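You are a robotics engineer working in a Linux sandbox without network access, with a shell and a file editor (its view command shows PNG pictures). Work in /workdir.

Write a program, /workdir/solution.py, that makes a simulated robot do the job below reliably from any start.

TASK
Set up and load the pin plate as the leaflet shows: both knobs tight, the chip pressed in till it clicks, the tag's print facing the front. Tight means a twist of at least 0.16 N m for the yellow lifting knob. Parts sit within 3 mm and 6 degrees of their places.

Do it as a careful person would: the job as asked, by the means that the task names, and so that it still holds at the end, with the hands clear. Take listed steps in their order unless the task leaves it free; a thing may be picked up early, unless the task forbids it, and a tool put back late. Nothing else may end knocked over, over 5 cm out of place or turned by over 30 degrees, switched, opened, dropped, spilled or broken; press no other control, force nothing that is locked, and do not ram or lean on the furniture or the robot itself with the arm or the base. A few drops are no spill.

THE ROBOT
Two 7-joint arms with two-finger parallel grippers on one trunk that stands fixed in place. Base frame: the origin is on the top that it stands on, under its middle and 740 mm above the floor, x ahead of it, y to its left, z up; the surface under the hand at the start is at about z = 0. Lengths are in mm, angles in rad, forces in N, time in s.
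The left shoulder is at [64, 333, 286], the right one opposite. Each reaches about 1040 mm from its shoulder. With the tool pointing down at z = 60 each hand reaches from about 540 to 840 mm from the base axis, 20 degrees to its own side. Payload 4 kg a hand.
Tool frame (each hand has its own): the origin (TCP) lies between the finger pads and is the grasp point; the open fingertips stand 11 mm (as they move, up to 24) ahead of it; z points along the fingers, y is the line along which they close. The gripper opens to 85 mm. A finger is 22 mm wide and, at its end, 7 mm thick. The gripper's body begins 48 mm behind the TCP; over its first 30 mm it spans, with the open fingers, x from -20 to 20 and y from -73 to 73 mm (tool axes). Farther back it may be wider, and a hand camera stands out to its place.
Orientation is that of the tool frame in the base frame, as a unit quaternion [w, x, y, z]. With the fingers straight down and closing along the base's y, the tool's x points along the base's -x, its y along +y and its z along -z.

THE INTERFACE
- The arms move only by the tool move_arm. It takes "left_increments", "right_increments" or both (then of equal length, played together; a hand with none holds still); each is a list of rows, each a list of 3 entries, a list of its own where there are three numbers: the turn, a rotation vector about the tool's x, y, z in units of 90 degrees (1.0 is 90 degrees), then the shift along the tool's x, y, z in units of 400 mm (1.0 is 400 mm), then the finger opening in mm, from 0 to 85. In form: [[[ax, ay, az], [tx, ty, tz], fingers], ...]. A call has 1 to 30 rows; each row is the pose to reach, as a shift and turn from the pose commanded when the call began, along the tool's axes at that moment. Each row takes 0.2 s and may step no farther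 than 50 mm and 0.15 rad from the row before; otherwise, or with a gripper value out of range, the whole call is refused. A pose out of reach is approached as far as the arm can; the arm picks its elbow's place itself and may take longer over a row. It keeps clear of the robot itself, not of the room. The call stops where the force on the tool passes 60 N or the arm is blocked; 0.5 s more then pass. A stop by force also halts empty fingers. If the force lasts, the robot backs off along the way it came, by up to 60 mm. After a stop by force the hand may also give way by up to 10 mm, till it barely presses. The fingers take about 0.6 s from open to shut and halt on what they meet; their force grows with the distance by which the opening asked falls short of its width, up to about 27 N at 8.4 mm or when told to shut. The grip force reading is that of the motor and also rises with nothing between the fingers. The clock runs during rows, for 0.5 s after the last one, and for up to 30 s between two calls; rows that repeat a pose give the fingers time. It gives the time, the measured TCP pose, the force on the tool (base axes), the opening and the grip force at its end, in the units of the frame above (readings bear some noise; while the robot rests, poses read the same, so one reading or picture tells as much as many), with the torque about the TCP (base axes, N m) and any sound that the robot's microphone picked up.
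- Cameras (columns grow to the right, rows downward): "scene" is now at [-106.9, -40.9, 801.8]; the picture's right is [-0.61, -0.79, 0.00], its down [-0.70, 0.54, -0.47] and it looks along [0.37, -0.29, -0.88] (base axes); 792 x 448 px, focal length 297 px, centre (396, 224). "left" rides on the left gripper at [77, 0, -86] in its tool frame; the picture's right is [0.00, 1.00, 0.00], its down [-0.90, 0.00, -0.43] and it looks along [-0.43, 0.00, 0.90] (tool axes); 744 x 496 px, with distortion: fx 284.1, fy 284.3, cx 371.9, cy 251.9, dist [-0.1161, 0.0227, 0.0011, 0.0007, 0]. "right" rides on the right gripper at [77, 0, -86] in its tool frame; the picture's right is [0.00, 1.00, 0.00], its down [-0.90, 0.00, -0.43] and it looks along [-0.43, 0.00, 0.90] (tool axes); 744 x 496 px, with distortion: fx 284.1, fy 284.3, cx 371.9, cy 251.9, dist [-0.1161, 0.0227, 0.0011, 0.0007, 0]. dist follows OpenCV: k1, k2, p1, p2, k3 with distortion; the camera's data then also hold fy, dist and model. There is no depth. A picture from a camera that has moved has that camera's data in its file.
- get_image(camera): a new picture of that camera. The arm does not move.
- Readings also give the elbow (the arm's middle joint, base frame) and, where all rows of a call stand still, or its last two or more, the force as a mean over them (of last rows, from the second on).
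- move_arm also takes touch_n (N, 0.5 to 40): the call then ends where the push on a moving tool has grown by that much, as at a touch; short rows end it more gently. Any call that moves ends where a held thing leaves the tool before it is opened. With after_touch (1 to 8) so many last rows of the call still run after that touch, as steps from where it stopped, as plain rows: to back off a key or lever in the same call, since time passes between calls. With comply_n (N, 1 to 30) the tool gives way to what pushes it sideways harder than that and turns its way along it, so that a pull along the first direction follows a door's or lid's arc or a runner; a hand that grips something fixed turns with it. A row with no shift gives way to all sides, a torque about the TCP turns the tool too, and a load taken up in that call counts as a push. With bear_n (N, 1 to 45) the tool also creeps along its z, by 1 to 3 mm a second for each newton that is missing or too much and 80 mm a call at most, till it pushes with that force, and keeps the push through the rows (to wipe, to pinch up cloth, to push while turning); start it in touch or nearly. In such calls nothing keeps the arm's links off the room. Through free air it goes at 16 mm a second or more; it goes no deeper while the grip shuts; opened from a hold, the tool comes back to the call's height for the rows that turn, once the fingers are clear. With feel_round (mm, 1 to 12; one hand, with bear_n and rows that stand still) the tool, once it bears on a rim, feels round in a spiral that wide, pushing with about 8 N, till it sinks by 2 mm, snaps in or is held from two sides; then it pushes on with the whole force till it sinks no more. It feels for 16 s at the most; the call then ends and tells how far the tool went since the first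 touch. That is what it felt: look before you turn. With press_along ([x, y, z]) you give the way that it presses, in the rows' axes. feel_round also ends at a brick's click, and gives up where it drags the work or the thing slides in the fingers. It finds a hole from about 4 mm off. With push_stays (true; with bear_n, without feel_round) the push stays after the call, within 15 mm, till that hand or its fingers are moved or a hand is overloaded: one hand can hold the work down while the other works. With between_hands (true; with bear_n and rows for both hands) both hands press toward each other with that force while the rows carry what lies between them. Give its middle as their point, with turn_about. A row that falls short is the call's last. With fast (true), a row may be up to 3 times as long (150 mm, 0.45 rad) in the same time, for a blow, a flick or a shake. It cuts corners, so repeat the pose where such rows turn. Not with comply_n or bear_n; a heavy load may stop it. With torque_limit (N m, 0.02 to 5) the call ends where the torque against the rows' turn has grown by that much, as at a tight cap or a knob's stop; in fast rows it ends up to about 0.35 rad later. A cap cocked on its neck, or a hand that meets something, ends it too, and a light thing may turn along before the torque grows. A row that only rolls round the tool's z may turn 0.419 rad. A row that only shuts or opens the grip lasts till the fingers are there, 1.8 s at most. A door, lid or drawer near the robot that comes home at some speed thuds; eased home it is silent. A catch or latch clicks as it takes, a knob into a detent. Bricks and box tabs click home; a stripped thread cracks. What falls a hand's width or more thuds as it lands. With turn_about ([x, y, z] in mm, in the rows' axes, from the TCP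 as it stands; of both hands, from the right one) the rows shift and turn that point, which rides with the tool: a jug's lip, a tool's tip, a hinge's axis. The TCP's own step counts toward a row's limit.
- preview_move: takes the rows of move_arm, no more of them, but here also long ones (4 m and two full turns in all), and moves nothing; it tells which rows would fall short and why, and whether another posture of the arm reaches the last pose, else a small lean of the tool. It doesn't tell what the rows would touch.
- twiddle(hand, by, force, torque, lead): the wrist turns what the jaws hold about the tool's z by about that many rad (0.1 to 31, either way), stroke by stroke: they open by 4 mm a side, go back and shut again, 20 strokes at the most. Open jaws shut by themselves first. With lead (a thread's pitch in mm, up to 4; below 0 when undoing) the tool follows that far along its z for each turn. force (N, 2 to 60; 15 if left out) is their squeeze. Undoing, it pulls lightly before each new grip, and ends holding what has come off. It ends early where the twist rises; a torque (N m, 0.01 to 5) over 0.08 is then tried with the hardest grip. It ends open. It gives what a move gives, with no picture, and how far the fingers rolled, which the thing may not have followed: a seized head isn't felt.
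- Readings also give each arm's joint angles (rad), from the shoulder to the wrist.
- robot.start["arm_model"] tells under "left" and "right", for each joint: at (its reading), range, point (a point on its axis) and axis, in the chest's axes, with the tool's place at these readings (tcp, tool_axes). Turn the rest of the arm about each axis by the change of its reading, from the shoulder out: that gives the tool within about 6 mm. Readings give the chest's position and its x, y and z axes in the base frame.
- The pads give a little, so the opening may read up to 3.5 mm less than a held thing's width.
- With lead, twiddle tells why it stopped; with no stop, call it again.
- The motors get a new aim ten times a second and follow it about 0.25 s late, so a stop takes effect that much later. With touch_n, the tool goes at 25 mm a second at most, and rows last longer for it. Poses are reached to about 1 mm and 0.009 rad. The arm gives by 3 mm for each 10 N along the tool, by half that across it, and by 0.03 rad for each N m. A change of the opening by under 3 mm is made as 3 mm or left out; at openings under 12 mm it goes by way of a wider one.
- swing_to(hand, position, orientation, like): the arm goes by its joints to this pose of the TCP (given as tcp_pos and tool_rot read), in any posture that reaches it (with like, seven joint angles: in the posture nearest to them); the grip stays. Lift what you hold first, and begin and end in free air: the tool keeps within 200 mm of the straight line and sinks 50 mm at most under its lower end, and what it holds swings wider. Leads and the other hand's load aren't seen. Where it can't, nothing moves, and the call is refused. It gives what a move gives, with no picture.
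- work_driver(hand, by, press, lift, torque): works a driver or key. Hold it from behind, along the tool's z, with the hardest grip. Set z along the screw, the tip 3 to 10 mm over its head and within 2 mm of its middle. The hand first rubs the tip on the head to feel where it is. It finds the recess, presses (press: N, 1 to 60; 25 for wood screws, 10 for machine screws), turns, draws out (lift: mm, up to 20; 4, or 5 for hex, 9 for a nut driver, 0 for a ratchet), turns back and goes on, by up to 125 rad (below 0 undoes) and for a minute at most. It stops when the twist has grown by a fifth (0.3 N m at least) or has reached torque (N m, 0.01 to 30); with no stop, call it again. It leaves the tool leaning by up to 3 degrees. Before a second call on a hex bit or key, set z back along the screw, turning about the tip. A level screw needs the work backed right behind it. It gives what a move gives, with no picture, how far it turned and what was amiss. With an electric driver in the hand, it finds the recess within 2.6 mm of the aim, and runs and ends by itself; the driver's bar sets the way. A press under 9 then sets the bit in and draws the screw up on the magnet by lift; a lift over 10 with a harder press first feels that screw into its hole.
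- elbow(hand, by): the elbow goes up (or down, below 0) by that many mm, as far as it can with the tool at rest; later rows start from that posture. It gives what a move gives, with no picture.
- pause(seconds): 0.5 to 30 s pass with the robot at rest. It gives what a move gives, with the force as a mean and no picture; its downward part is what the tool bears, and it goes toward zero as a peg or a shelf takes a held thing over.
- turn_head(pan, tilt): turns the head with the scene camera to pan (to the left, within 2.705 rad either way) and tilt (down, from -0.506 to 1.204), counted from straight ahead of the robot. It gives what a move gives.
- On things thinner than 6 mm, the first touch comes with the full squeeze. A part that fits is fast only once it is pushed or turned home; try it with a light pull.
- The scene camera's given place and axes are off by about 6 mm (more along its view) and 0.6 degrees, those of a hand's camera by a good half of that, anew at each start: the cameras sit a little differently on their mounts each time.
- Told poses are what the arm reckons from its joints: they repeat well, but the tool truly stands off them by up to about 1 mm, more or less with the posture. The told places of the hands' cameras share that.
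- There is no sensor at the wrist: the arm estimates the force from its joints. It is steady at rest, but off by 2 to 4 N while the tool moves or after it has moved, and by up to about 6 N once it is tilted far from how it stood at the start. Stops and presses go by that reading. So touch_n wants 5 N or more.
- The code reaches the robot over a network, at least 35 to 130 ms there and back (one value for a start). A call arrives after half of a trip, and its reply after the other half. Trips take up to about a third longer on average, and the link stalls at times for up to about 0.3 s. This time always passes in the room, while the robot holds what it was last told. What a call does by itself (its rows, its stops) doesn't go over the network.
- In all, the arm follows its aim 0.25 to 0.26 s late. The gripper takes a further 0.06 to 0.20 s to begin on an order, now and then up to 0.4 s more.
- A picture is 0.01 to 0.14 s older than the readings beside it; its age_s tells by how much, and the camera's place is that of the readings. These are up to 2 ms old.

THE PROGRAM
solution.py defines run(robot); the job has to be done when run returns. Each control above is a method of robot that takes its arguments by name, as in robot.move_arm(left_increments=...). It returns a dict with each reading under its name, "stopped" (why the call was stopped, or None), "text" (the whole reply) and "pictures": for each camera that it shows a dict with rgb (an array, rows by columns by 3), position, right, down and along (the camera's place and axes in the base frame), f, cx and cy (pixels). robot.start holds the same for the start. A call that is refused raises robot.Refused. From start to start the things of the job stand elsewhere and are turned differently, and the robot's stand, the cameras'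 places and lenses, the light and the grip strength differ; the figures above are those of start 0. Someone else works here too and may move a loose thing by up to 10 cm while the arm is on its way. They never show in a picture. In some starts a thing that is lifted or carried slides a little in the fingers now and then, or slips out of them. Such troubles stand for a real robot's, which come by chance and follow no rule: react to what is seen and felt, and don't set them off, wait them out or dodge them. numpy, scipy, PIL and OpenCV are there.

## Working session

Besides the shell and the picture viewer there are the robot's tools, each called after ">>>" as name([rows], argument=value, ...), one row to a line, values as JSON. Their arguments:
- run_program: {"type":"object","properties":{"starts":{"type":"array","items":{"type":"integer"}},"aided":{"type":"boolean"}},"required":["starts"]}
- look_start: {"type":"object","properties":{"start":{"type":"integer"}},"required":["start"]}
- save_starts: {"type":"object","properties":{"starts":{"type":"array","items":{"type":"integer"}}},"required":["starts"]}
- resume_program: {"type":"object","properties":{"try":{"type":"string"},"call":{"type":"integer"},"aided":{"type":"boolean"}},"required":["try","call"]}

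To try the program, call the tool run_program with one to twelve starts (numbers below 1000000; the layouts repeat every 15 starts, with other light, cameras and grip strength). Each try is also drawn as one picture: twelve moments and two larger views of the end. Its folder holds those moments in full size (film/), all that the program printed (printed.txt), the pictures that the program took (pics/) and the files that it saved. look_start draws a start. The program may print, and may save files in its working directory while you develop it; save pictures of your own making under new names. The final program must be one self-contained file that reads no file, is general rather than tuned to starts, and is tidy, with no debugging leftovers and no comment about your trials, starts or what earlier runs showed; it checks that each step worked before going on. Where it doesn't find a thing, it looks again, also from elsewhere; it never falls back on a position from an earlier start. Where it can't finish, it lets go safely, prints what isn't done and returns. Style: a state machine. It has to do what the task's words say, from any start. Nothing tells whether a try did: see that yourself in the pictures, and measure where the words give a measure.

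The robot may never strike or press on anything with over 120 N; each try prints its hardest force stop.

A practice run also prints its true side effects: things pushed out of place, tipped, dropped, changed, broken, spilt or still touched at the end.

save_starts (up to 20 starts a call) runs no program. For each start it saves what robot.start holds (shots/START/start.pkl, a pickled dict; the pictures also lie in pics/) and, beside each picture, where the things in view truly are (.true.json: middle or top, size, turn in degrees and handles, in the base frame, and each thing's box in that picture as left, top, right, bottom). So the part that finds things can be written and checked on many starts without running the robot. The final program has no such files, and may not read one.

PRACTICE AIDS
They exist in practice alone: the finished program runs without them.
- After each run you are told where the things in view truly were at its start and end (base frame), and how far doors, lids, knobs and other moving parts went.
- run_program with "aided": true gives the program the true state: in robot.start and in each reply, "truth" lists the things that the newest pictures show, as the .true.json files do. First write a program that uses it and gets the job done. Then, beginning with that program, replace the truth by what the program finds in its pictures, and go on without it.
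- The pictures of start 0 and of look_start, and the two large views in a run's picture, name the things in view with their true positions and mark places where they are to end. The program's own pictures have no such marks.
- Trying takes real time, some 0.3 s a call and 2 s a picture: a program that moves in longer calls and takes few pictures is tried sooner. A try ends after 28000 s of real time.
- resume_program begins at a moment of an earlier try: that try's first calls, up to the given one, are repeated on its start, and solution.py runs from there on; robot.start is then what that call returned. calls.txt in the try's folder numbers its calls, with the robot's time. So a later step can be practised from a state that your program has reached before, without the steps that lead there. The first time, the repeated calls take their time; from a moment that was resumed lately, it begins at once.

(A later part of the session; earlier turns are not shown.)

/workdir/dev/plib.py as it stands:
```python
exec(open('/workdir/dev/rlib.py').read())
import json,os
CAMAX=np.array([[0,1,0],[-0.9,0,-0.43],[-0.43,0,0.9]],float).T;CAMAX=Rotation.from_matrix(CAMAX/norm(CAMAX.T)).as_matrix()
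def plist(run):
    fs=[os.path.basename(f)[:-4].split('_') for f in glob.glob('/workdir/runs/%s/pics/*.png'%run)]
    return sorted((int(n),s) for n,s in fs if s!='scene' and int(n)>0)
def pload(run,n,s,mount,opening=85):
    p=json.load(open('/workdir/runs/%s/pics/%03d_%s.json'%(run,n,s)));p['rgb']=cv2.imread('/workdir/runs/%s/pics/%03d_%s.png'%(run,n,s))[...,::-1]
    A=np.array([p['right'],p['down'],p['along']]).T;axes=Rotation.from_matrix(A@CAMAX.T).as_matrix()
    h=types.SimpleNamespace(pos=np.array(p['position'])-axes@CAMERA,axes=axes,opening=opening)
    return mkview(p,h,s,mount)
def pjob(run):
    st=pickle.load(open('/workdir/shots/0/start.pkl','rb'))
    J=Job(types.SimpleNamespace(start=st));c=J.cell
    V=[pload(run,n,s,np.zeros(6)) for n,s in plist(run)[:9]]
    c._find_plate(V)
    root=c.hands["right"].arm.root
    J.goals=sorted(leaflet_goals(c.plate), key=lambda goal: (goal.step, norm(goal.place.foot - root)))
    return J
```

>>> run_program(starts=[154,155,156,157,158,159,160,161,162,163,164,165])

```text
start 154: the program ran to its end; ended at 1218 s after 723 calls; force stops 0; side effects: none; picture: runs/052_start154/film.png
truly, at the start (base frame, mm): nest pin middle [286.0, -668.0, 25.0], turned 90.0 degrees; nest pin middle [286.0, -632.0, 25.0], turned 90.0 degrees; nest pin middle [250.0, -668.0, 25.0], turned 90.0 degrees; nest pin middle [286.0, -148.0, 25.0], turned 90.0 degrees; nest pin middle [286.0, -112.0, 25.0], turned 90.0 degrees; nest pin middle [250.0, -148.0, 25.0], turned 90.0 degrees; nest pin middle [250.0, -632.0, 25.0], turned 90.0 degrees; nest pin middle [214.0, -668.0, 25.0], turned 90.0 degrees; nest pin middle [214.0, -632.0, 25.0], turned 90.0 degrees; nest pin middle [250.0, -112.0, 25.0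], turned 90.0 degrees; nest pin middle [214.0, -148.0, 25.0], turned 90.0 degrees; nest pin middle [214.0, -112.0, 25.0], turned 90.0 degrees; brass billet middle [279.0, -774.0, 30.0], turned 66.0 degrees; aluminium billet middle [357.0, -246.0, 30.0], turned -49.0 degrees; aluminium billet middle [363.0, -687.0, 30.0], turned -43.0 degrees; brass billet middle [332.0, -57.0, 30.0], turned -56.0 degrees
truly, at the end (base frame, mm): nest pin middle [140.0, -417.0, 29.0], turned 60.0 degrees; nest pin middle [131.0, -338.0, 29.0], turned 55.0 degrees; nest pin middle [139.0, -467.0, 29.0], turned 29.0 degrees; nest pin middle [274.0, -338.0, 29.0], turned 92.0 degrees; nest pin middle [223.0, -442.0, 29.0], turned 103.0 degrees; nest pin middle [232.0, -313.0, 29.0], turned 90.0 degrees; nest pin middle [165.0, -318.0, 29.0], turned 60.0 degrees; nest pin middle [182.0, -442.0, 29.0], turned 60.0 degrees; nest pin middle [165.0, -358.0, 29.0], turned 15.0 degrees; nest pin middle [232.0, -363.0, 29.0], turned 135.0 degrees; nest pin middle [257.0, -462.0, 29.0], turned 17.0 degrees; brass billet middle [245.0, -442.0, 50.0], turned 65.0 degrees; aluminium billet middle [153.0, -443.0, 50.0], turned -49.0 degrees; aluminium billet middle [246.0, -338.0, 50.0], turned 17.0 degrees; brass billet middle [153.0, -338.0, 50.0], turned -41.0 degrees; green order tag middle [132.0, -512.0, 31.0], turned 90.0 degrees
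A knob is tight: it holds against 0.35 N m.
A knob is tight: it holds against 0.90 N m.
The pin plate is set up and loaded.

start 155: the program ran to its end; ended at 1185 s after 686 calls; force stops 0; side effects: none; picture: runs/052_start155/film.png
truly, at the start (base frame, mm): nest pin middle [294.0, -715.0, 6.0], turned 1.0 degrees; nest pin middle [286.0, -632.0, 25.0], turned 90.0 degrees; nest pin middle [250.0, -668.0, 25.0], turned 90.0 degrees; nest pin middle [286.0, -148.0, 25.0], turned 90.0 degrees; nest pin middle [286.0, -112.0, 25.0], turned 90.0 degrees; nest pin middle [250.0, -148.0, 25.0], turned 90.0 degrees; nest pin middle [250.0, -632.0, 25.0], turned 90.0 degrees; nest pin middle [214.0, -668.0, 25.0], turned 90.0 degrees; nest pin middle [214.0, -632.0, 25.0], turned 90.0 degrees; nest pin middle [250.0, -112.0, 25.0], turned 90.0 degrees; nest pin middle [214.0, -148.0, 25.0], turned 90.0 degrees; nest pin middle [214.0, -112.0, 25.0], turned 90.0 degrees; brass billet middle [157.0, -776.0, 30.0], turned 41.0 degrees; aluminium billet middle [340.0, -293.0, 30.0], turned -179.0 degrees; aluminium billet middle [8.0, -784.0, 30.0], turned 142.0 degrees; brass billet middle [142.0, 13.0, 30.0], turned 45.0 degrees
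truly, at the end (base frame, mm): nest pin middle [131.0, -338.0, 29.0], turned -77.0 degrees; nest pin middle [165.0, -318.0, 29.0], turned 94.0 degrees; nest pin middle [140.0, -417.0, 29.0], turned 61.0 degrees; nest pin middle [275.0, -338.0, 29.0], turned 105.0 degrees; nest pin middle [223.0, -442.0, 29.0], turned 90.0 degrees; nest pin middle [232.0, -313.0, 29.0], turned 90.0 degrees; nest pin middle [165.0, -358.0, 29.0], turned 16.0 degrees; nest pin middle [183.0, -442.0, 29.0], turned 62.0 degrees; nest pin middle [140.0, -467.0, 29.0], turned 59.0 degrees; nest pin middle [232.0, -363.0, 29.0], turned 132.0 degrees; nest pin middle [258.0, -422.0, 29.0], turned 90.0 degrees; nest pin middle [257.0, -462.0, 29.0], turned 16.0 degrees; brass billet middle [246.0, -443.0, 50.0], turned 86.0 degrees; aluminium billet middle [154.0, -444.0, 50.0], turned -178.0 degrees; aluminium billet middle [246.0, -339.0, 50.0], turned -99.0 degrees; brass billet middle [153.0, -340.0, 50.0], turned 90.0 degrees
A knob is tight: it holds against 0.37 N m.
A knob is tight: it holds against 0.39 N m.
The pin plate is set up and loaded.

start 156: the program ran to its end; ended at 1234 s after 716 calls; force stops 0; side effects: none; picture: runs/052_start156/film.png
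truly, at the start (base frame, mm): nest pin middle [286.0, -668.0, 25.0], turned 90.0 degrees; nest pin middle [286.0, -632.0, 25.0], turned 90.0 degrees; nest pin middle [250.0, -668.0, 25.0], turned 90.0 degrees; nest pin middle [286.0, -148.0, 25.0], turned 90.0 degrees; nest pin middle [286.0, -112.0, 25.0], turned 90.0 degrees; nest pin middle [250.0, -148.0, 25.0], turned 90.0 degrees; nest pin middle [250.0, -632.0, 25.0], turned 90.0 degrees; nest pin middle [214.0, -668.0, 25.0], turned 90.0 degrees; nest pin middle [214.0, -632.0, 25.0], turned 90.0 degrees; nest pin middle [250.0, -112.0, 25.0], turned 90.0 degrees; nest pin middle [214.0, -148.0, 25.0], turned 90.0 degrees; nest pin middle [214.0, -112.0, 25.0], turned 90.0 degrees; brass billet middle [334.0, -534.0, 30.0], turned 38.0 degrees; aluminium billet middle [48.0, -204.0, 30.0], turned 142.0 degrees; aluminium billet middle [107.0, -724.0, 30.0], turned -1.0 degrees; brass billet middle [318.0, -292.0, 30.0], turned -83.0 degrees
truly, at the end (base frame, mm): nest pin middle [257.0, -422.0, 29.0], turned 105.0 degrees; nest pin middle [275.0, -338.0, 29.0], turned -165.0 degrees; nest pin middle [257.0, -462.0, 29.0], turned 75.0 degrees; nest pin middle [131.0, -338.0, 29.0], turned 133.0 degrees; nest pin middle [165.0, -318.0, 29.0], turned 105.0 degrees; nest pin middle [165.0, -357.0, 29.0], turned 135.0 degrees; nest pin middle [223.0, -442.0, 29.0], turned 105.0 degrees; nest pin middle [183.0, -442.0, 29.0], turned 60.0 degrees; nest pin middle [139.0, -467.0, 29.0], turned 90.0 degrees; nest pin middle [139.0, -417.0, 29.0], turned 120.0 degrees; nest pin middle [232.0, -313.0, 29.0], turned 90.0 degrees; nest pin middle [232.0, -363.0, 29.0], turned 135.0 degrees; brass billet middle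 [245.0, -441.0, 50.0], turned 53.0 degrees; aluminium billet middle [246.0, -338.0, 50.0], turned 172.0 degrees; aluminium billet middle [153.0, -441.0, 50.0], turned 60.0 degrees; brass billet middle [153.0, -338.0, 50.0], turned -98.0 degrees
A knob is tight: it holds against 0.43 N m.
A knob is tight: it holds against 0.52 N m.
The pin plate is set up and loaded.

start 157: the program ran to its end; ended at 1409 s after 771 calls; force stops 0; side effects: none; picture: runs/052_start157/film.png
truly, at the start (base frame, mm): nest pin middle [286.0, -668.0, 25.0], turned 90.0 degrees; nest pin middle [286.0, -632.0, 25.0], turned 90.0 degrees; nest pin middle [250.0, -668.0, 25.0], turned 90.0 degrees; nest pin middle [297.0, -197.0, 6.0], turned 177.0 degrees; nest pin middle [286.0, -112.0, 25.0], turned 90.0 degrees; nest pin middle [250.0, -632.0, 25.0], turned 90.0 degrees; nest pin middle [214.0, -668.0, 25.0], turned 90.0 degrees; nest pin middle [214.0, -632.0, 25.0], turned 90.0 degrees; nest pin middle [250.0, -112.0, 25.0], turned 90.0 degrees; nest pin middle [214.0, -148.0, 25.0], turned 90.0 degrees; nest pin middle [214.0, -112.0, 25.0], turned 90.0 degrees; brass billet middle [338.0, -772.0, 30.0], turned -149.0 degrees; aluminium billet middle [83.0, -237.0, 30.0], turned 19.0 degrees; aluminium billet middle [145.0, -812.0, 30.0], turned 19.0 degrees; brass billet middle [344.0, -230.0, 30.0], turned 98.0 degrees; green order tag middle [170.0, -650.0, 27.0], turned 90.0 degrees
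truly, at the end (base frame, mm): nest pin middle [257.0, -462.0, 29.0], turned 152.0 degrees; nest pin middle [274.0, -338.0, 29.0], turned 164.0 degrees; nest pin middle [131.0, -338.0, 29.0], turned 24.0 degrees; nest pin middle [165.0, -318.0, 29.0], turned 105.0 degrees; nest pin middle [165.0, -358.0, 29.0], turned 135.0 degrees; nest pin middle [223.0, -442.0, 29.0], turned 113.0 degrees; nest pin middle [183.0, -442.0, 29.0], turned 61.0 degrees; nest pin middle [139.0, -467.0, 29.0], turned 87.0 degrees; nest pin middle [139.0, -417.0, 29.0], turned 120.0 degrees; nest pin middle [231.0, -313.0, 29.0], turned 105.0 degrees; nest pin middle [231.0, -363.0, 29.0], turned 135.0 degrees; brass billet middle [245.0, -443.0, 50.0], turned -119.0 degrees; aluminium billet middle [245.0, -338.0, 50.0], turned 34.0 degrees; aluminium billet middle [153.0, -441.0, 50.0], turned 109.0 degrees; brass billet middle [153.0, -339.0, 50.0], turned 98.0 degrees; green order tag middle [132.0, -512.0, 31.0], turned 90.0 degrees
lift: the right arm fell short: stopped in row 3 (right hand): the held thing left the tool; the commanded pose is now the measured one
A knob is tight: it holds against 0.39 N m.
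A knob is tight: it holds against 0.59 N m.
The pin plate is set up and loaded.

start 158: the program ran to its end; ended at 1221 s after 691 calls; force stops 0; side effects: none; picture: runs/052_start158/film.png
truly, at the start (base frame, mm): nest pin middle [286.0, -768.0, 25.0], turned 90.0 degrees; nest pin middle [286.0, -732.0, 25.0], turned 90.0 degrees; nest pin middle [250.0, -768.0, 25.0], turned 90.0 degrees; nest pin middle [286.0, -248.0, 25.0], turned 90.0 degrees; nest pin middle [286.0, -212.0, 25.0], turned 90.0 degrees; nest pin middle [250.0, -248.0, 25.0], turned 90.0 degrees; nest pin middle [250.0, -732.0, 25.0], turned 90.0 degrees; nest pin middle [214.0, -768.0, 25.0], turned 90.0 degrees; nest pin middle [214.0, -732.0, 25.0], turned 90.0 degrees; nest pin middle [250.0, -212.0, 25.0], turned 90.0 degrees; nest pin middle [214.0, -248.0, 25.0], turned 90.0 degrees; nest pin middle [214.0, -212.0, 25.0], turned 90.0 degrees; brass billet middle [175.0, -835.0, 30.0], turned -33.0 degrees; aluminium billet middle [152.0, -130.0, 30.0], turned -4.0 degrees; aluminium billet middle [113.0, -692.0, 30.0], turned 136.0 degrees; brass billet middle [53.0, -424.0, 30.0], turned -47.0 degrees
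truly, at the end (base frame, mm): nest pin middle [183.0, -542.0, 29.0], turned 45.0 degrees; nest pin middle [231.0, -413.0, 29.0], turned 150.0 degrees; nest pin middle [275.0, -438.0, 29.0], turned 87.0 degrees; nest pin middle [165.0, -419.0, 29.0], turned 120.0 degrees; nest pin middle [131.0, -438.0, 29.0], turned 89.0 degrees; nest pin middle [140.0, -567.0, 29.0], turned 0.0 degrees; nest pin middle [166.0, -458.0, 29.0], turned 149.0 degrees; nest pin middle [232.0, -463.0, 29.0], turned 75.0 degrees; nest pin middle [139.0, -517.0, 29.0], turned 86.0 degrees; nest pin middle [223.0, -542.0, 29.0], turned 34.0 degrees; nest pin middle [258.0, -562.0, 29.0], turned 0.0 degrees; brass billet middle [154.0, -439.0, 50.0], turned 57.0 degrees; aluminium billet middle [153.0, -541.0, 50.0], turned -78.0 degrees; aluminium billet middle [245.0, -437.0, 50.0], turned 115.0 degrees; brass billet middle [247.0, -541.0, 50.0], turned -92.0 degrees; green order tag middle [132.0, -612.0, 31.0], turned 90.0 degrees
A knob is tight: it holds against 0.88 N m.
A knob is tight: it holds against 0.74 N m.
The pin plate is set up and loaded.

start 159: the program ran to its end; ended at 1534 s after 837 calls; force stops 0; side effects: none; picture: runs/052_start159/film.png
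truly, at the start (base frame, mm): nest pin middle [286.0, -768.0, 25.0], turned 90.0 degrees; nest pin middle [272.0, -686.0, 6.0], turned 5.0 degrees; nest pin middle [250.0, -768.0, 25.0], turned 90.0 degrees; nest pin middle [286.0, -248.0, 25.0], turned 90.0 degrees; nest pin middle [286.0, -212.0, 25.0], turned 90.0 degrees; nest pin middle [250.0, -248.0, 25.0], turned 90.0 degrees; nest pin middle [250.0, -732.0, 25.0], turned 90.0 degrees; nest pin middle [214.0, -768.0, 25.0], turned 90.0 degrees; nest pin middle [214.0, -732.0, 25.0], turned 90.0 degrees; nest pin middle [250.0, -212.0, 25.0], turned 90.0 degrees; nest pin middle [214.0, -248.0, 25.0], turned 90.0 degrees; nest pin middle [214.0, -212.0, 25.0], turned 90.0 degrees; brass billet middle [126.0, -668.0, 30.0], turned -34.0 degrees; aluminium billet middle [179.0, -92.0, 30.0], turned -88.0 degrees; aluminium billet middle [51.0, -595.0, 30.0], turned -115.0 degrees; brass billet middle [85.0, -518.0, 30.0], turned -42.0 degrees
truly, at the end (base frame, mm): nest pin middle [131.0, -438.0, 29.0], turned 9.0 degrees; nest pin middle [139.0, -567.0, 29.0], turned 62.0 degrees; nest pin middle [165.0, -458.0, 29.0], turned 137.0 degrees; nest pin middle [166.0, -418.0, 29.0], turned 89.0 degrees; nest pin middle [223.0, -542.0, 29.0], turned 0.0 degrees; nest pin middle [183.0, -542.0, 29.0], turned 135.0 degrees; nest pin middle [275.0, -438.0, 29.0], turned 105.0 degrees; nest pin middle [232.0, -463.0, 29.0], turned 136.0 degrees; nest pin middle [257.0, -522.0, 29.0], turned 92.0 degrees; nest pin middle [232.0, -413.0, 29.0], turned 137.0 degrees; nest pin middle [257.0, -562.0, 29.0], turned -15.0 degrees; brass billet middle [155.0, -438.0, 50.0], turned -4.0 degrees; aluminium billet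 middle [153.0, -544.0, 50.0], turned -132.0 degrees; aluminium billet middle [247.0, -436.0, 50.0], turned -130.0 degrees; brass billet middle [246.0, -541.0, 50.0], turned -57.0 degrees; green order tag middle [132.0, -612.0, 31.0], turned 90.0 degrees
fetch: the pin is not where it was
A knob is tight: it holds against 0.37 N m.
fetch: the chip is not where it was
A knob is tight: it holds against 0.38 N m.
The pin plate is set up and loaded.

start 160: the program ran to its end; ended at 1607 s after 882 calls; force stops 0; side effects: none; picture: runs/052_start160/film.png
truly, at the start (base frame, mm): nest pin middle [286.0, -668.0, 25.0], turned 90.0 degrees; nest pin middle [286.0, -632.0, 25.0], turned 90.0 degrees; nest pin middle [250.0, -668.0, 25.0], turned 90.0 degrees; nest pin middle [286.0, -148.0, 25.0], turned 90.0 degrees; nest pin middle [286.0, -112.0, 25.0], turned 90.0 degrees; nest pin middle [250.0, -148.0, 25.0], turned 90.0 degrees; nest pin middle [250.0, -632.0, 25.0], turned 90.0 degrees; nest pin middle [214.0, -668.0, 25.0], turned 90.0 degrees; nest pin middle [214.0, -632.0, 25.0], turned 90.0 degrees; nest pin middle [250.0, -112.0, 25.0], turned 90.0 degrees; nest pin middle [214.0, -148.0, 25.0], turned 90.0 degrees; nest pin middle [214.0, -112.0, 25.0], turned 90.0 degrees; brass billet middle [240.0, -770.0, 30.0], turned 57.0 degrees; aluminium billet middle [152.0, 74.0, 30.0], turned 45.0 degrees; aluminium billet middle [65.0, -418.0, 30.0], turned -79.0 degrees; brass billet middle [328.0, -21.0, 30.0], turned -21.0 degrees
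truly, at the end (base frame, mm): nest pin middle [166.0, -319.0, 29.0], turned 61.0 degrees; nest pin middle [131.0, -338.0, 29.0], turned 59.0 degrees; nest pin middle [140.0, -417.0, 29.0], turned 60.0 degrees; nest pin middle [275.0, -338.0, 29.0], turned 105.0 degrees; nest pin middle [223.0, -442.0, 29.0], turned 74.0 degrees; nest pin middle [232.0, -313.0, 29.0], turned 90.0 degrees; nest pin middle [166.0, -358.0, 29.0], turned 17.0 degrees; nest pin middle [183.0, -442.0, 29.0], turned 61.0 degrees; nest pin middle [140.0, -467.0, 29.0], turned 60.0 degrees; nest pin middle [231.0, -363.0, 29.0], turned 136.0 degrees; nest pin middle [258.0, -423.0, 29.0], turned 90.0 degrees; nest pin middle [257.0, -462.0, 29.0], turned 15.0 degrees; brass billet middle [248.0, -443.0, 50.0], turned 87.0 degrees; aluminium billet middle [247.0, -339.0, 50.0], turned 105.0 degrees; aluminium billet middle [155.0, -441.0, 50.0], turned -49.0 degrees; brass billet middle [154.0, -338.0, 50.0], turned 20.0 degrees
A knob is tight: it holds against 0.53 N m.
fetch: the knob is not where it was
A knob is tight: it holds against 0.41 N m.
lift: the left arm fell short: stopped in row 3 (left hand): the held thing left the tool; the commanded pose is now the measured one
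The pin plate is set up and loaded.

start 161: the program ran to its end; ended at 1163 s after 689 calls; force stops 0; side effects: none; picture: runs/052_start161/film.png
truly, at the start (base frame, mm): nest pin middle [286.0, -668.0, 25.0], turned 90.0 degrees; nest pin middle [286.0, -632.0, 25.0], turned 90.0 degrees; nest pin middle [250.0, -668.0, 25.0], turned 90.0 degrees; nest pin middle [286.0, -148.0, 25.0], turned 90.0 degrees; nest pin middle [286.0, -112.0, 25.0], turned 90.0 degrees; nest pin middle [250.0, -148.0, 25.0], turned 90.0 degrees; nest pin middle [250.0, -632.0, 25.0], turned 90.0 degrees; nest pin middle [214.0, -668.0, 25.0], turned 90.0 degrees; nest pin middle [214.0, -632.0, 25.0], turned 90.0 degrees; nest pin middle [250.0, -112.0, 25.0], turned 90.0 degrees; nest pin middle [214.0, -148.0, 25.0], turned 90.0 degrees; nest pin middle [214.0, -112.0, 25.0], turned 90.0 degrees; brass billet middle [162.0, -847.0, 30.0], turned 59.0 degrees; aluminium billet middle [298.0, 12.0, 30.0], turned 159.0 degrees; aluminium billet middle [61.0, -422.0, 30.0], turned 180.0 degrees; brass billet middle [332.0, -71.0, 30.0], turned 14.0 degrees
truly, at the end (base frame, mm): nest pin middle [165.0, -318.0, 29.0], turned 60.0 degrees; nest pin middle [131.0, -338.0, 29.0], turned 59.0 degrees; nest pin middle [139.0, -417.0, 29.0], turned 60.0 degrees; nest pin middle [223.0, -442.0, 29.0], turned -15.0 degrees; nest pin middle [275.0, -338.0, 29.0], turned 45.0 degrees; nest pin middle [232.0, -313.0, 29.0], turned 90.0 degrees; nest pin middle [165.0, -358.0, 29.0], turned 14.0 degrees; nest pin middle [183.0, -442.0, 29.0], turned 63.0 degrees; nest pin middle [140.0, -467.0, 29.0], turned 60.0 degrees; nest pin middle [232.0, -363.0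, 29.0], turned 135.0 degrees; nest pin middle [257.0, -422.0, 29.0], turned 15.0 degrees; nest pin middle [257.0, -462.0, 29.0], turned 30.0 degrees; brass billet middle [246.0, -442.0, 50.0], turned 104.0 degrees; aluminium billet middle [245.0, -337.0, 50.0], turned 174.0 degrees; aluminium billet middle [153.0, -441.0, 50.0], turned -165.0 degrees; brass billet middle [153.0, -338.0, 50.0], turned 13.0 degrees
A knob is tight: it holds against 0.54 N m.
A knob is tight: it holds against 0.50 N m.
The pin plate is set up and loaded.

start 162: the program ran to its end; ended at 1602 s after 901 calls; force stops 0; side effects: none; picture: runs/052_start162/film.png
truly, at the start (base frame, mm): nest pin middle [286.0, -668.0, 25.0], turned 90.0 degrees; nest pin middle [286.0, -632.0, 25.0], turned 90.0 degrees; nest pin middle [250.0, -668.0, 25.0], turned 90.0 degrees; nest pin middle [286.0, -148.0, 25.0], turned 90.0 degrees; nest pin middle [286.0, -112.0, 25.0], turned 90.0 degrees; nest pin middle [250.0, -148.0, 25.0], turned 90.0 degrees; nest pin middle [250.0, -632.0, 25.0], turned 90.0 degrees; nest pin middle [214.0, -668.0, 25.0], turned 90.0 degrees; nest pin middle [214.0, -632.0, 25.0], turned 90.0 degrees; nest pin middle [250.0, -112.0, 25.0], turned 90.0 degrees; nest pin middle [214.0, -148.0, 25.0], turned 90.0 degrees; nest pin middle [214.0, -112.0, 25.0], turned 90.0 degrees; brass billet middle [313.0, -446.0, 30.0], turned 134.0 degrees; aluminium billet middle [19.0, -201.0, 30.0], turned 104.0 degrees; aluminium billet middle [111.0, -781.0, 30.0], turned 96.0 degrees; brass billet middle [90.0, 72.0, 30.0], turned -115.0 degrees
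truly, at the end (base frame, mm): nest pin middle [166.0, -319.0, 29.0], turned 58.0 degrees; nest pin middle [131.0, -338.0, 29.0], turned 45.0 degrees; nest pin middle [140.0, -417.0, 29.0], turned 60.0 degrees; nest pin middle [274.0, -338.0, 29.0], turned 121.0 degrees; nest pin middle [223.0, -442.0, 29.0], turned 105.0 degrees; nest pin middle [257.0, -462.0, 29.0], turned -14.0 degrees; nest pin middle [165.0, -358.0, 29.0], turned 0.0 degrees; nest pin middle [183.0, -442.0, 29.0], turned 62.0 degrees; nest pin middle [139.0, -467.0, 29.0], turned 60.0 degrees; nest pin middle [231.0, -313.0, 29.0], turned 90.0 degrees; nest pin middle [231.0, -363.0, 29.0], turned 135.0 degrees; brass billet middle [155.0, -338.0, 50.0], turned 89.0 degrees; aluminium billet middle [154.0, -444.0, 50.0], turned 150.0 degrees; aluminium billet middle [246.0, -339.0, 50.0], turned 66.0 degrees; brass billet middle [246.0, -444.0, 50.0], turned 81.0 degrees; green order tag middle [132.0, -512.0, 31.0], turned 90.0 degrees
A knob is tight: it holds against 0.45 N m.
fetch: the chip is not where it was
A knob is tight: it holds against 0.66 N m.
The pin plate is set up and loaded.

start 163: the program ran to its end; ended at 1279 s after 727 calls; force stops 0; side effects: none; picture: runs/052_start163/film.png
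truly, at the start (base frame, mm): nest pin middle [286.0, -668.0, 25.0], turned 90.0 degrees; nest pin middle [286.0, -632.0, 25.0], turned 90.0 degrees; nest pin middle [250.0, -668.0, 25.0], turned 90.0 degrees; nest pin middle [286.0, -148.0, 25.0], turned 90.0 degrees; nest pin middle [286.0, -112.0, 25.0], turned 90.0 degrees; nest pin middle [250.0, -148.0, 25.0], turned 90.0 degrees; nest pin middle [250.0, -632.0, 25.0], turned 90.0 degrees; nest pin middle [214.0, -668.0, 25.0], turned 90.0 degrees; nest pin middle [214.0, -632.0, 25.0], turned 90.0 degrees; nest pin middle [250.0, -112.0, 25.0], turned 90.0 degrees; nest pin middle [214.0, -148.0, 25.0], turned 90.0 degrees; nest pin middle [214.0, -112.0, 25.0], turned 90.0 degrees; brass billet middle [344.0, -493.0, 30.0], turned 9.0 degrees; aluminium billet middle [253.0, -5.0, 30.0], turned -113.0 degrees; aluminium billet middle [257.0, -781.0, 30.0], turned -120.0 degrees; brass billet middle [160.0, 38.0, 30.0], turned 20.0 degrees
truly, at the end (base frame, mm): nest pin middle [166.0, -319.0, 29.0], turned 60.0 degrees; nest pin middle [131.0, -338.0, 29.0], turned 59.0 degrees; nest pin middle [140.0, -417.0, 29.0], turned 62.0 degrees; nest pin middle [275.0, -338.0, 29.0], turned 105.0 degrees; nest pin middle [223.0, -442.0, 29.0], turned 90.0 degrees; nest pin middle [231.0, -313.0, 29.0], turned 90.0 degrees; nest pin middle [166.0, -358.0, 29.0], turned 30.0 degrees; nest pin middle [183.0, -442.0, 29.0], turned 60.0 degrees; nest pin middle [139.0, -467.0, 29.0], turned 60.0 degrees; nest pin middle [232.0, -363.0, 29.0], turned 135.0 degrees; nest pin middle [258.0, -462.0, 29.0], turned 29.0 degrees; brass billet middle [246.0, -443.0, 50.0], turned 9.0 degrees; aluminium billet middle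 [246.0, -339.0, 50.0], turned -83.0 degrees; aluminium billet middle [154.0, -443.0, 50.0], turned -45.0 degrees; brass billet middle [154.0, -337.0, 50.0], turned 64.0 degrees; green order tag middle [132.0, -512.0, 31.0], turned 90.0 degrees
A knob is tight: it holds against 0.51 N m.
A knob is tight: it holds against 0.74 N m.
The pin plate is set up and loaded.

start 164: the program ran to its end; ended at 1228 s after 700 calls; force stops 0; side effects: none; picture: runs/052_start164/film.png
truly, at the start (base frame, mm): nest pin middle [286.0, -668.0, 25.0], turned 90.0 degrees; nest pin middle [286.0, -632.0, 25.0], turned 90.0 degrees; nest pin middle [250.0, -668.0, 25.0], turned 90.0 degrees; nest pin middle [250.0, -632.0, 25.0], turned 90.0 degrees; nest pin middle [214.0, -668.0, 25.0], turned 90.0 degrees; nest pin middle [214.0, -632.0, 25.0], turned 90.0 degrees; brass billet middle [113.0, -749.0, 30.0], turned 77.0 degrees; aluminium billet middle [355.0, -196.0, 30.0], turned 8.0 degrees; aluminium billet middle [83.0, -565.0, 30.0], turned 160.0 degrees; brass billet middle [126.0, 37.0, 30.0], turned 121.0 degrees; green order tag middle [170.0, -650.0, 27.0], turned 90.0 degrees; yellow lifting knob middle [-1.0, -608.0, 15.0], turned 75.0 degrees; yellow lifting knob middle [65.0, -143.0, 15.0], turned 82.0 degrees; blue data chip middle [172.0, -130.0, 26.0], turned 90.0 degrees; blue soft jaw middle [300.0, 239.0, 17.0], turned -90.0 degrees
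truly, at the end (base frame, mm): nest pin middle [166.0, -319.0, 29.0], turned 60.0 degrees; nest pin middle [131.0, -338.0, 29.0], turned 60.0 degrees; nest pin middle [140.0, -417.0, 29.0], turned 62.0 degrees; nest pin middle [275.0, -338.0, 29.0], turned 105.0 degrees; nest pin middle [223.0, -442.0, 29.0], turned 90.0 degrees; nest pin middle [231.0, -313.0, 29.0], turned 89.0 degrees; nest pin middle [166.0, -358.0, 29.0], turned 15.0 degrees; nest pin middle [182.0, -442.0, 29.0], turned 62.0 degrees; nest pin middle [140.0, -467.0, 29.0], turned 59.0 degrees; nest pin middle [232.0, -363.0, 29.0], turned 135.0 degrees; nest pin middle [257.0, -462.0, 29.0], turned 17.0 degrees; brass billet middle [246.0, -442.0, 50.0], turned 122.0 degrees; aluminium billet middle [245.0, -338.0, 50.0], turned 8.0 degrees; aluminium billet middle [154.0, -441.0, 50.0], turned 175.0 degrees; brass billet middle [154.0, -338.0, 50.0], turned -179.0 degrees; green order tag middle [132.0, -512.0, 31.0], turned 90.0 degrees
A knob is tight: it holds against 0.54 N m.
A knob is tight: it holds against 0.50 N m.
The pin plate is set up and loaded.

start 165: the program ran to its end; ended at 1611 s after 906 calls; force stops 0; side effects: none; picture: runs/052_start165/film.png
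truly, at the start (base frame, mm): nest pin middle [286.0, -668.0, 25.0], turned 90.0 degrees; nest pin middle [286.0, -632.0, 25.0], turned 90.0 degrees; nest pin middle [250.0, -668.0, 25.0], turned 90.0 degrees; nest pin middle [286.0, -148.0, 25.0], turned 90.0 degrees; nest pin middle [286.0, -112.0, 25.0], turned 90.0 degrees; nest pin middle [250.0, -148.0, 25.0], turned 90.0 degrees; nest pin middle [250.0, -632.0, 25.0], turned 90.0 degrees; nest pin middle [214.0, -668.0, 25.0], turned 90.0 degrees; nest pin middle [214.0, -632.0, 25.0], turned 90.0 degrees; nest pin middle [250.0, -112.0, 25.0], turned 90.0 degrees; nest pin middle [214.0, -148.0, 25.0], turned 90.0 degrees; nest pin middle [214.0, -112.0, 25.0], turned 90.0 degrees; brass billet middle [343.0, -739.0, 30.0], turned 109.0 degrees; aluminium billet middle [286.0, 40.0, 30.0], turned -28.0 degrees; aluminium billet middle [-38.0, -703.0, 30.0], turned 36.0 degrees; brass billet middle [344.0, -316.0, 30.0], turned 36.0 degrees
truly, at the end (base frame, mm): nest pin middle [166.0, -318.0, 29.0], turned 92.0 degrees; nest pin middle [131.0, -338.0, 29.0], turned 59.0 degrees; nest pin middle [140.0, -417.0, 29.0], turned 59.0 degrees; nest pin middle [274.0, -338.0, 29.0], turned 101.0 degrees; nest pin middle [223.0, -442.0, 29.0], turned 89.0 degrees; nest pin middle [232.0, -313.0, 29.0], turned 90.0 degrees; nest pin middle [166.0, -358.0, 29.0], turned 16.0 degrees; nest pin middle [183.0, -442.0, 29.0], turned 63.0 degrees; nest pin middle [140.0, -467.0, 29.0], turned 58.0 degrees; nest pin middle [232.0, -363.0, 29.0], turned 135.0 degrees; nest pin middle [258.0, -422.0, 29.0], turned 90.0 degrees; nest pin middle [258.0, -462.0, 29.0], turned 15.0 degrees; brass billet middle [247.0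, -442.0, 50.0], turned 139.0 degrees; aluminium billet middle [247.0, -337.0, 50.0], turned 3.0 degrees; aluminium billet middle [155.0, -442.0, 50.0], turned 81.0 degrees; brass billet middle [154.0, -338.0, 50.0], turned 5.0 degrees
A knob is tight: it holds against 0.57 N m.
carry: the left arm did not arrive: stopped (left hand): the held thing left the tool; the commanded pose is now the measured one
A knob is tight: it holds against 0.59 N m.
The pin plate is set up and loaded.
```

```bash
cd /workdir && cmp solution.py dev/sol_052.py && echo same && OPENBLAS_NUM_THREADS=1 timeout 550 python3 dev/pverify.py 052
```

```text
same
052_start154 tag tilt 1.1 print 0.90 pin xy1.2 z-1.1..+0.4 s0.36; kno xy0.3 z-0.9..-0.1 s0.59; tag xy0.6 z-0.7..-0.7 s0.56; chi xy0.1 z+0.2..+0.2 s0.60; bra xy0.7 z-1.6..-1.5 s0.53; alu xy1.3 z-1.1..-0.9 s0.51;
052_start155 tag tilt 1.0 print 0.92 pin xy0.8 z-0.8..+0.4 s0.33; kno xy0.4 z-0.8..-0.1 s0.55; tag xy0.6 z-0.9..-0.9 s0.55; chi xy0.1 z+0.8..+0.8 s0.58; bra xy2.2 z-1.2..-0.7 s0.52; alu xy2.1 z-1.0..-1.0 s0.50;
052_start156 tag tilt 2.5 print 0.90 pin xy1.0 z-1.1..+0.4 s0.35; kno xy0.5 z-1.0..-0.2 s0.57; tag xy0.6 z-0.7..-0.7 s0.53; chi xy0.0 z+0.2..+0.2 s0.61; bra xy1.3 z-1.6..-1.4 s0.54; alu xy0.9 z-1.0..-0.8 s0.50;
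052_start157 tag tilt 0.6 print 0.90 pin xy1.4 z-1.0..+1.0 s0.35; kno xy0.3 z-1.0..-0.8 s0.56; tag xy1.1 z-1.4..-1.4 s0.55; chi xy0.1 z+0.2..+0.2 s0.59; bra xy1.2 z-1.7..-1.5 s0.49; alu xy1.8 z-1.3..-1.0 s0.47;
052_start158 tag tilt 2.2 print 0.91 pin xy0.6 z-0.7..+0.0 s0.33; kno xy0.6 z-0.9..-0.9 s0.54; chi xy0.2 z+0.2..+0.2 s0.61; tag xy0.3 z-1.2..-1.2 s0.64; bra xy1.6 z-1.6..-1.4 s0.51; alu xy1.1 z-0.9..-0.3 s0.44;
052_start159 tag tilt 1.6 print 0.91 pin xy0.8 z-1.4..+0.6 s0.37; kno xy0.4 z-1.1..-0.2 s0.55; chi xy0.0 z+0.2..+0.2 s0.61; tag xy0.6 z-1.2..-1.2 s0.63; bra xy1.0 z-1.4..-1.0 s0.52; alu xy1.9 z-0.5..-0.2 s0.47;
052_start160 tag tilt 0.9 print 0.89 pin xy0.9 z-1.0..+1.3 s0.35; kno xy0.3 z-1.5..-0.0 s0.53; tag xy1.1 z-1.4..-1.4 s0.59; chi xy0.2 z+0.3..+0.3 s0.58; bra xy1.7 z-1.3..-0.7 s0.51; alu xy1.8 z-1.0..-0.8 s0.48;
052_start161 tag tilt 0.6 print 0.92 pin xy1.1 z-1.0..+1.4 s0.34; kno xy0.3 z-0.9..-0.0 s0.56; tag xy0.7 z-1.2..-1.2 s0.55; chi xy0.1 z+0.7..+0.7 s0.59; bra xy0.7 z-1.4..-1.2 s0.52; alu xy1.6 z-0.9..-0.6 s0.48;
052_start162 tag tilt 0.9 print 0.91 pin xy1.3 z-0.9..+0.2 s0.34; kno xy0.3 z-0.6..-0.4 s0.59; tag xy0.5 z-0.3..-0.3 s0.60; chi xy0.7 z+0.8..+0.8 s0.60; bra xy1.5 z-1.4..-1.0 s0.52; alu xy1.9 z-0.9..-0.8 s0.51;
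052_start163 tag tilt 1.5 print 0.91 pin xy1.0 z-0.7..+0.3 s0.32; kno xy0.2 z-0.9..-0.1 s0.56; tag xy0.8 z-0.8..-0.8 s0.58; chi xy0.1 z+0.6..+0.6 s0.60; bra xy0.9 z-1.5..-0.8 s0.52; alu xy1.1 z-0.9..-0.8 s0.48;
052_start164 tag tilt 0.6 print 0.91 pin xy1.0 z-0.8..+0.5 s0.38; kno xy0.3 z-0.9..-0.1 s0.55; tag xy0.5 z-0.7..-0.7 s0.58; chi xy0.1 z+0.2..+0.2 s0.61; bra xy0.5 z-1.6..-0.9 s0.52; alu xy1.3 z-1.0..-0.9 s0.50;
052_start165 tag tilt 0.8 print 0.91 pin xy0.8 z-0.7..+1.0 s0.35; kno xy0.2 z-0.7..-0.4 s0.59; tag xy0.7 z-0.3..-0.3 s0.60; chi xy0.0 z+0.3..+0.3 s0.61; bra xy1.0 z-1.6..-0.9 s0.54; alu xy1.2 z-1.1..-0.8 s0.52;
```

```bash
cd /workdir && wc -l solution.py && grep -n -i -E "truth|open\(|pickle|imwrite|\.save\(|start [0-9]|trial|earlier|debug|TODO" solution.py | head -30
```

```text
2166 solution.py
1681:        None goes the way of an earlier drag that left it where it was."""
```

View /workdir/pics/ver_tops.png

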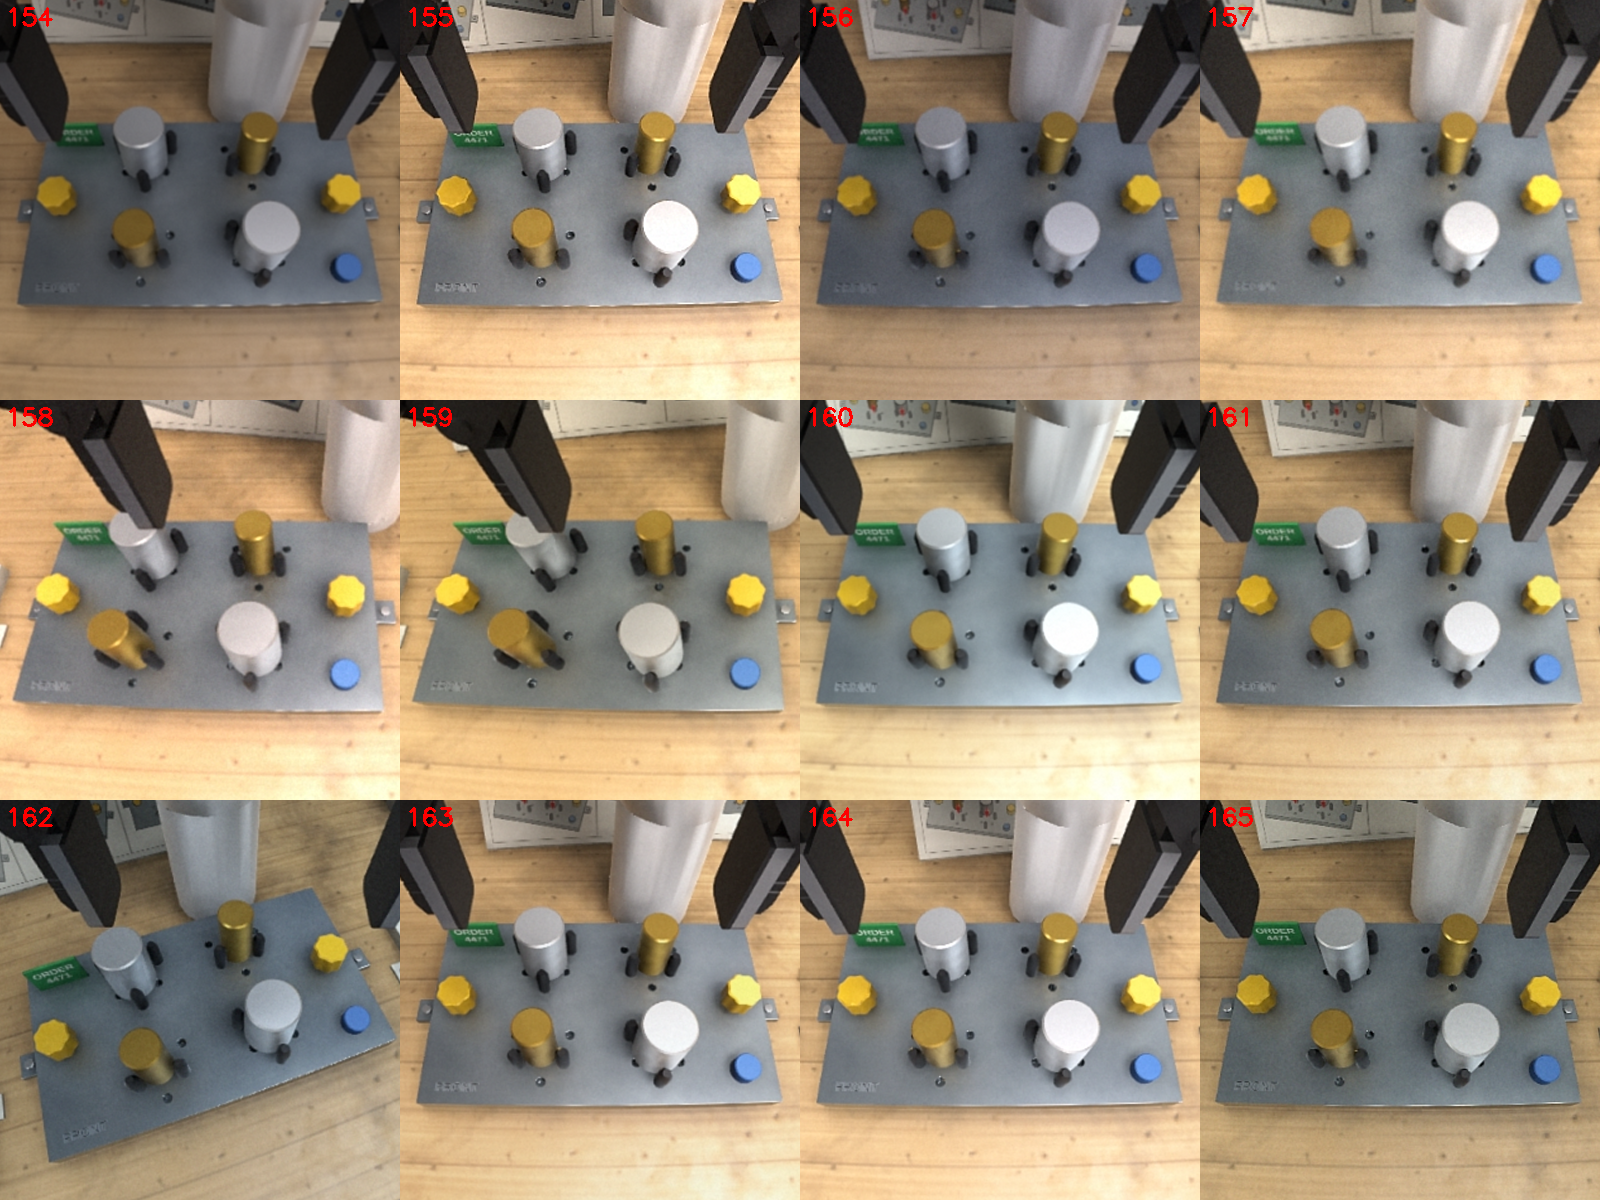

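View /workdir/pics/ver_parts.png

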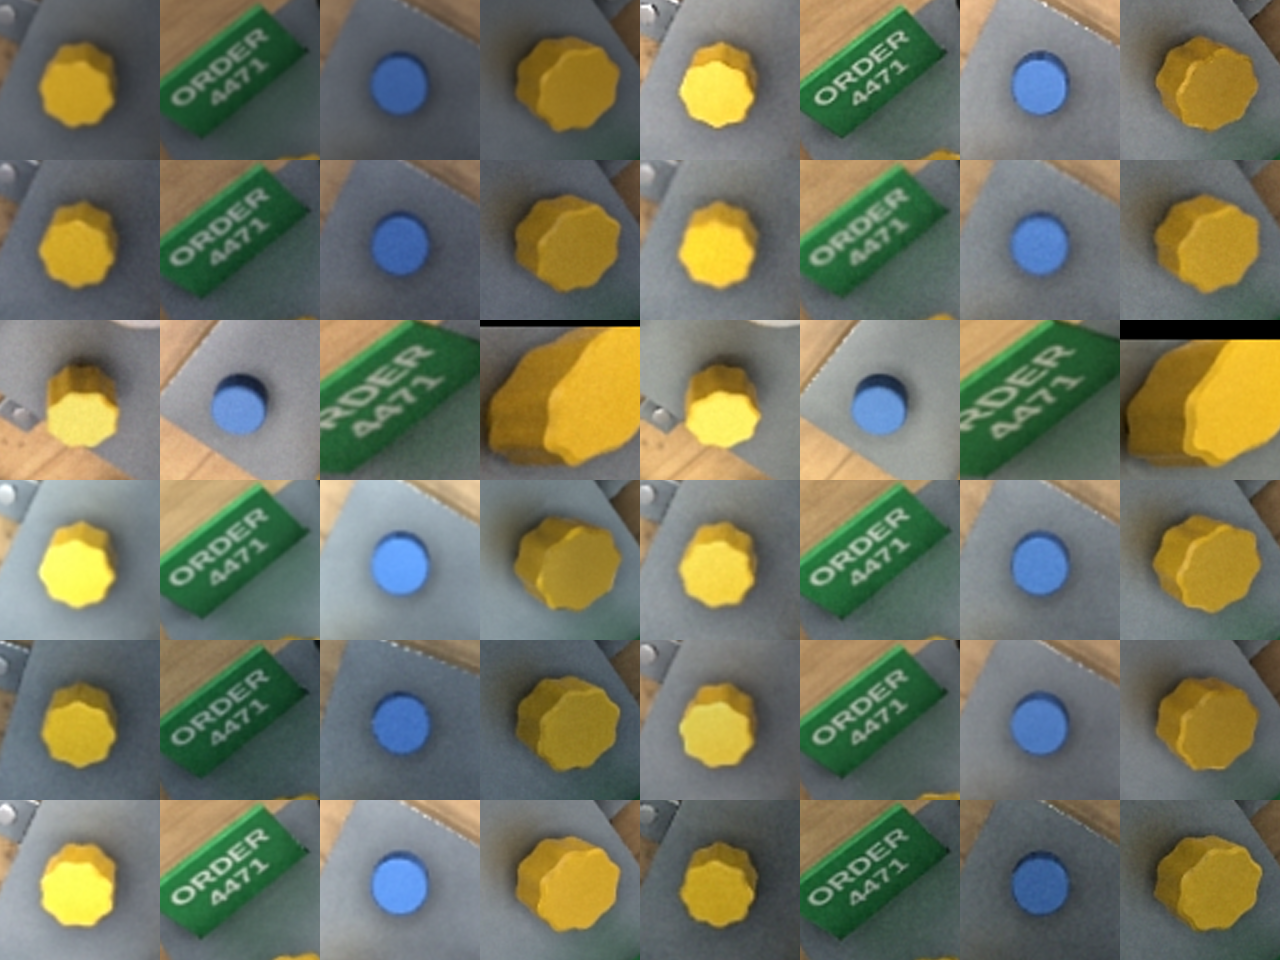

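```bash
cd /workdir && ls -d */052_* 2>/dev/null | head -20; for d in $(ls -d */052_*); do echo "== $d"; cat $d/printed.txt | cut -c1-200 | head -30; done | head -220; python3 -m py_compile solution.py && echo compiles
```

```text
runs/052_start154
runs/052_start155
runs/052_start156
runs/052_start157
runs/052_start158
runs/052_start159
runs/052_start160
runs/052_start161
runs/052_start162
runs/052_start163
runs/052_start164
runs/052_start165
== runs/052_start154
A knob is tight: it holds against 0.35 N m.
A knob is tight: it holds against 0.90 N m.
The pin plate is set up and loaded.
== runs/052_start155
A knob is tight: it holds against 0.37 N m.
A knob is tight: it holds against 0.39 N m.
The pin plate is set up and loaded.
== runs/052_start156
A knob is tight: it holds against 0.43 N m.
A knob is tight: it holds against 0.52 N m.
The pin plate is set up and loaded.
== runs/052_start157
lift: the right arm fell short: stopped in row 3 (right hand): the held thing left the tool; the commanded pose is now the measured one
A knob is tight: it holds against 0.39 N m.
A knob is tight: it holds against 0.59 N m.
The pin plate is set up and loaded.
== runs/052_start158
A knob is tight: it holds against 0.88 N m.
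A knob is tight: it holds against 0.74 N m.
The pin plate is set up and loaded.
== runs/052_start159
fetch: the pin is not where it was
A knob is tight: it holds against 0.37 N m.
fetch: the chip is not where it was
A knob is tight: it holds against 0.38 N m.
The pin plate is set up and loaded.
== runs/052_start160
A knob is tight: it holds against 0.53 N m.
fetch: the knob is not where it was
A knob is tight: it holds against 0.41 N m.
lift: the left arm fell short: stopped in row 3 (left hand): the held thing left the tool; the commanded pose is now the measured one
The pin plate is set up and loaded.
== runs/052_start161
A knob is tight: it holds against 0.54 N m.
A knob is tight: it holds against 0.50 N m.
The pin plate is set up and loaded.
== runs/052_start162
A knob is tight: it holds against 0.45 N m.
fetch: the chip is not where it was
A knob is tight: it holds against 0.66 N m.
The pin plate is set up and loaded.
== runs/052_start163
A knob is tight: it holds against 0.51 N m.
A knob is tight: it holds against 0.74 N m.
The pin plate is set up and loaded.
== runs/052_start164
A knob is tight: it holds against 0.54 N m.
A knob is tight: it holds against 0.50 N m.
The pin plate is set up and loaded.
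== runs/052_start165
A knob is tight: it holds against 0.57 N m.
carry: the left arm did not arrive: stopped (left hand): the held thing left the tool; the commanded pose is now the measured one
A knob is tight: it holds against 0.59 N m.
The pin plate is set up and loaded.
compiles
```

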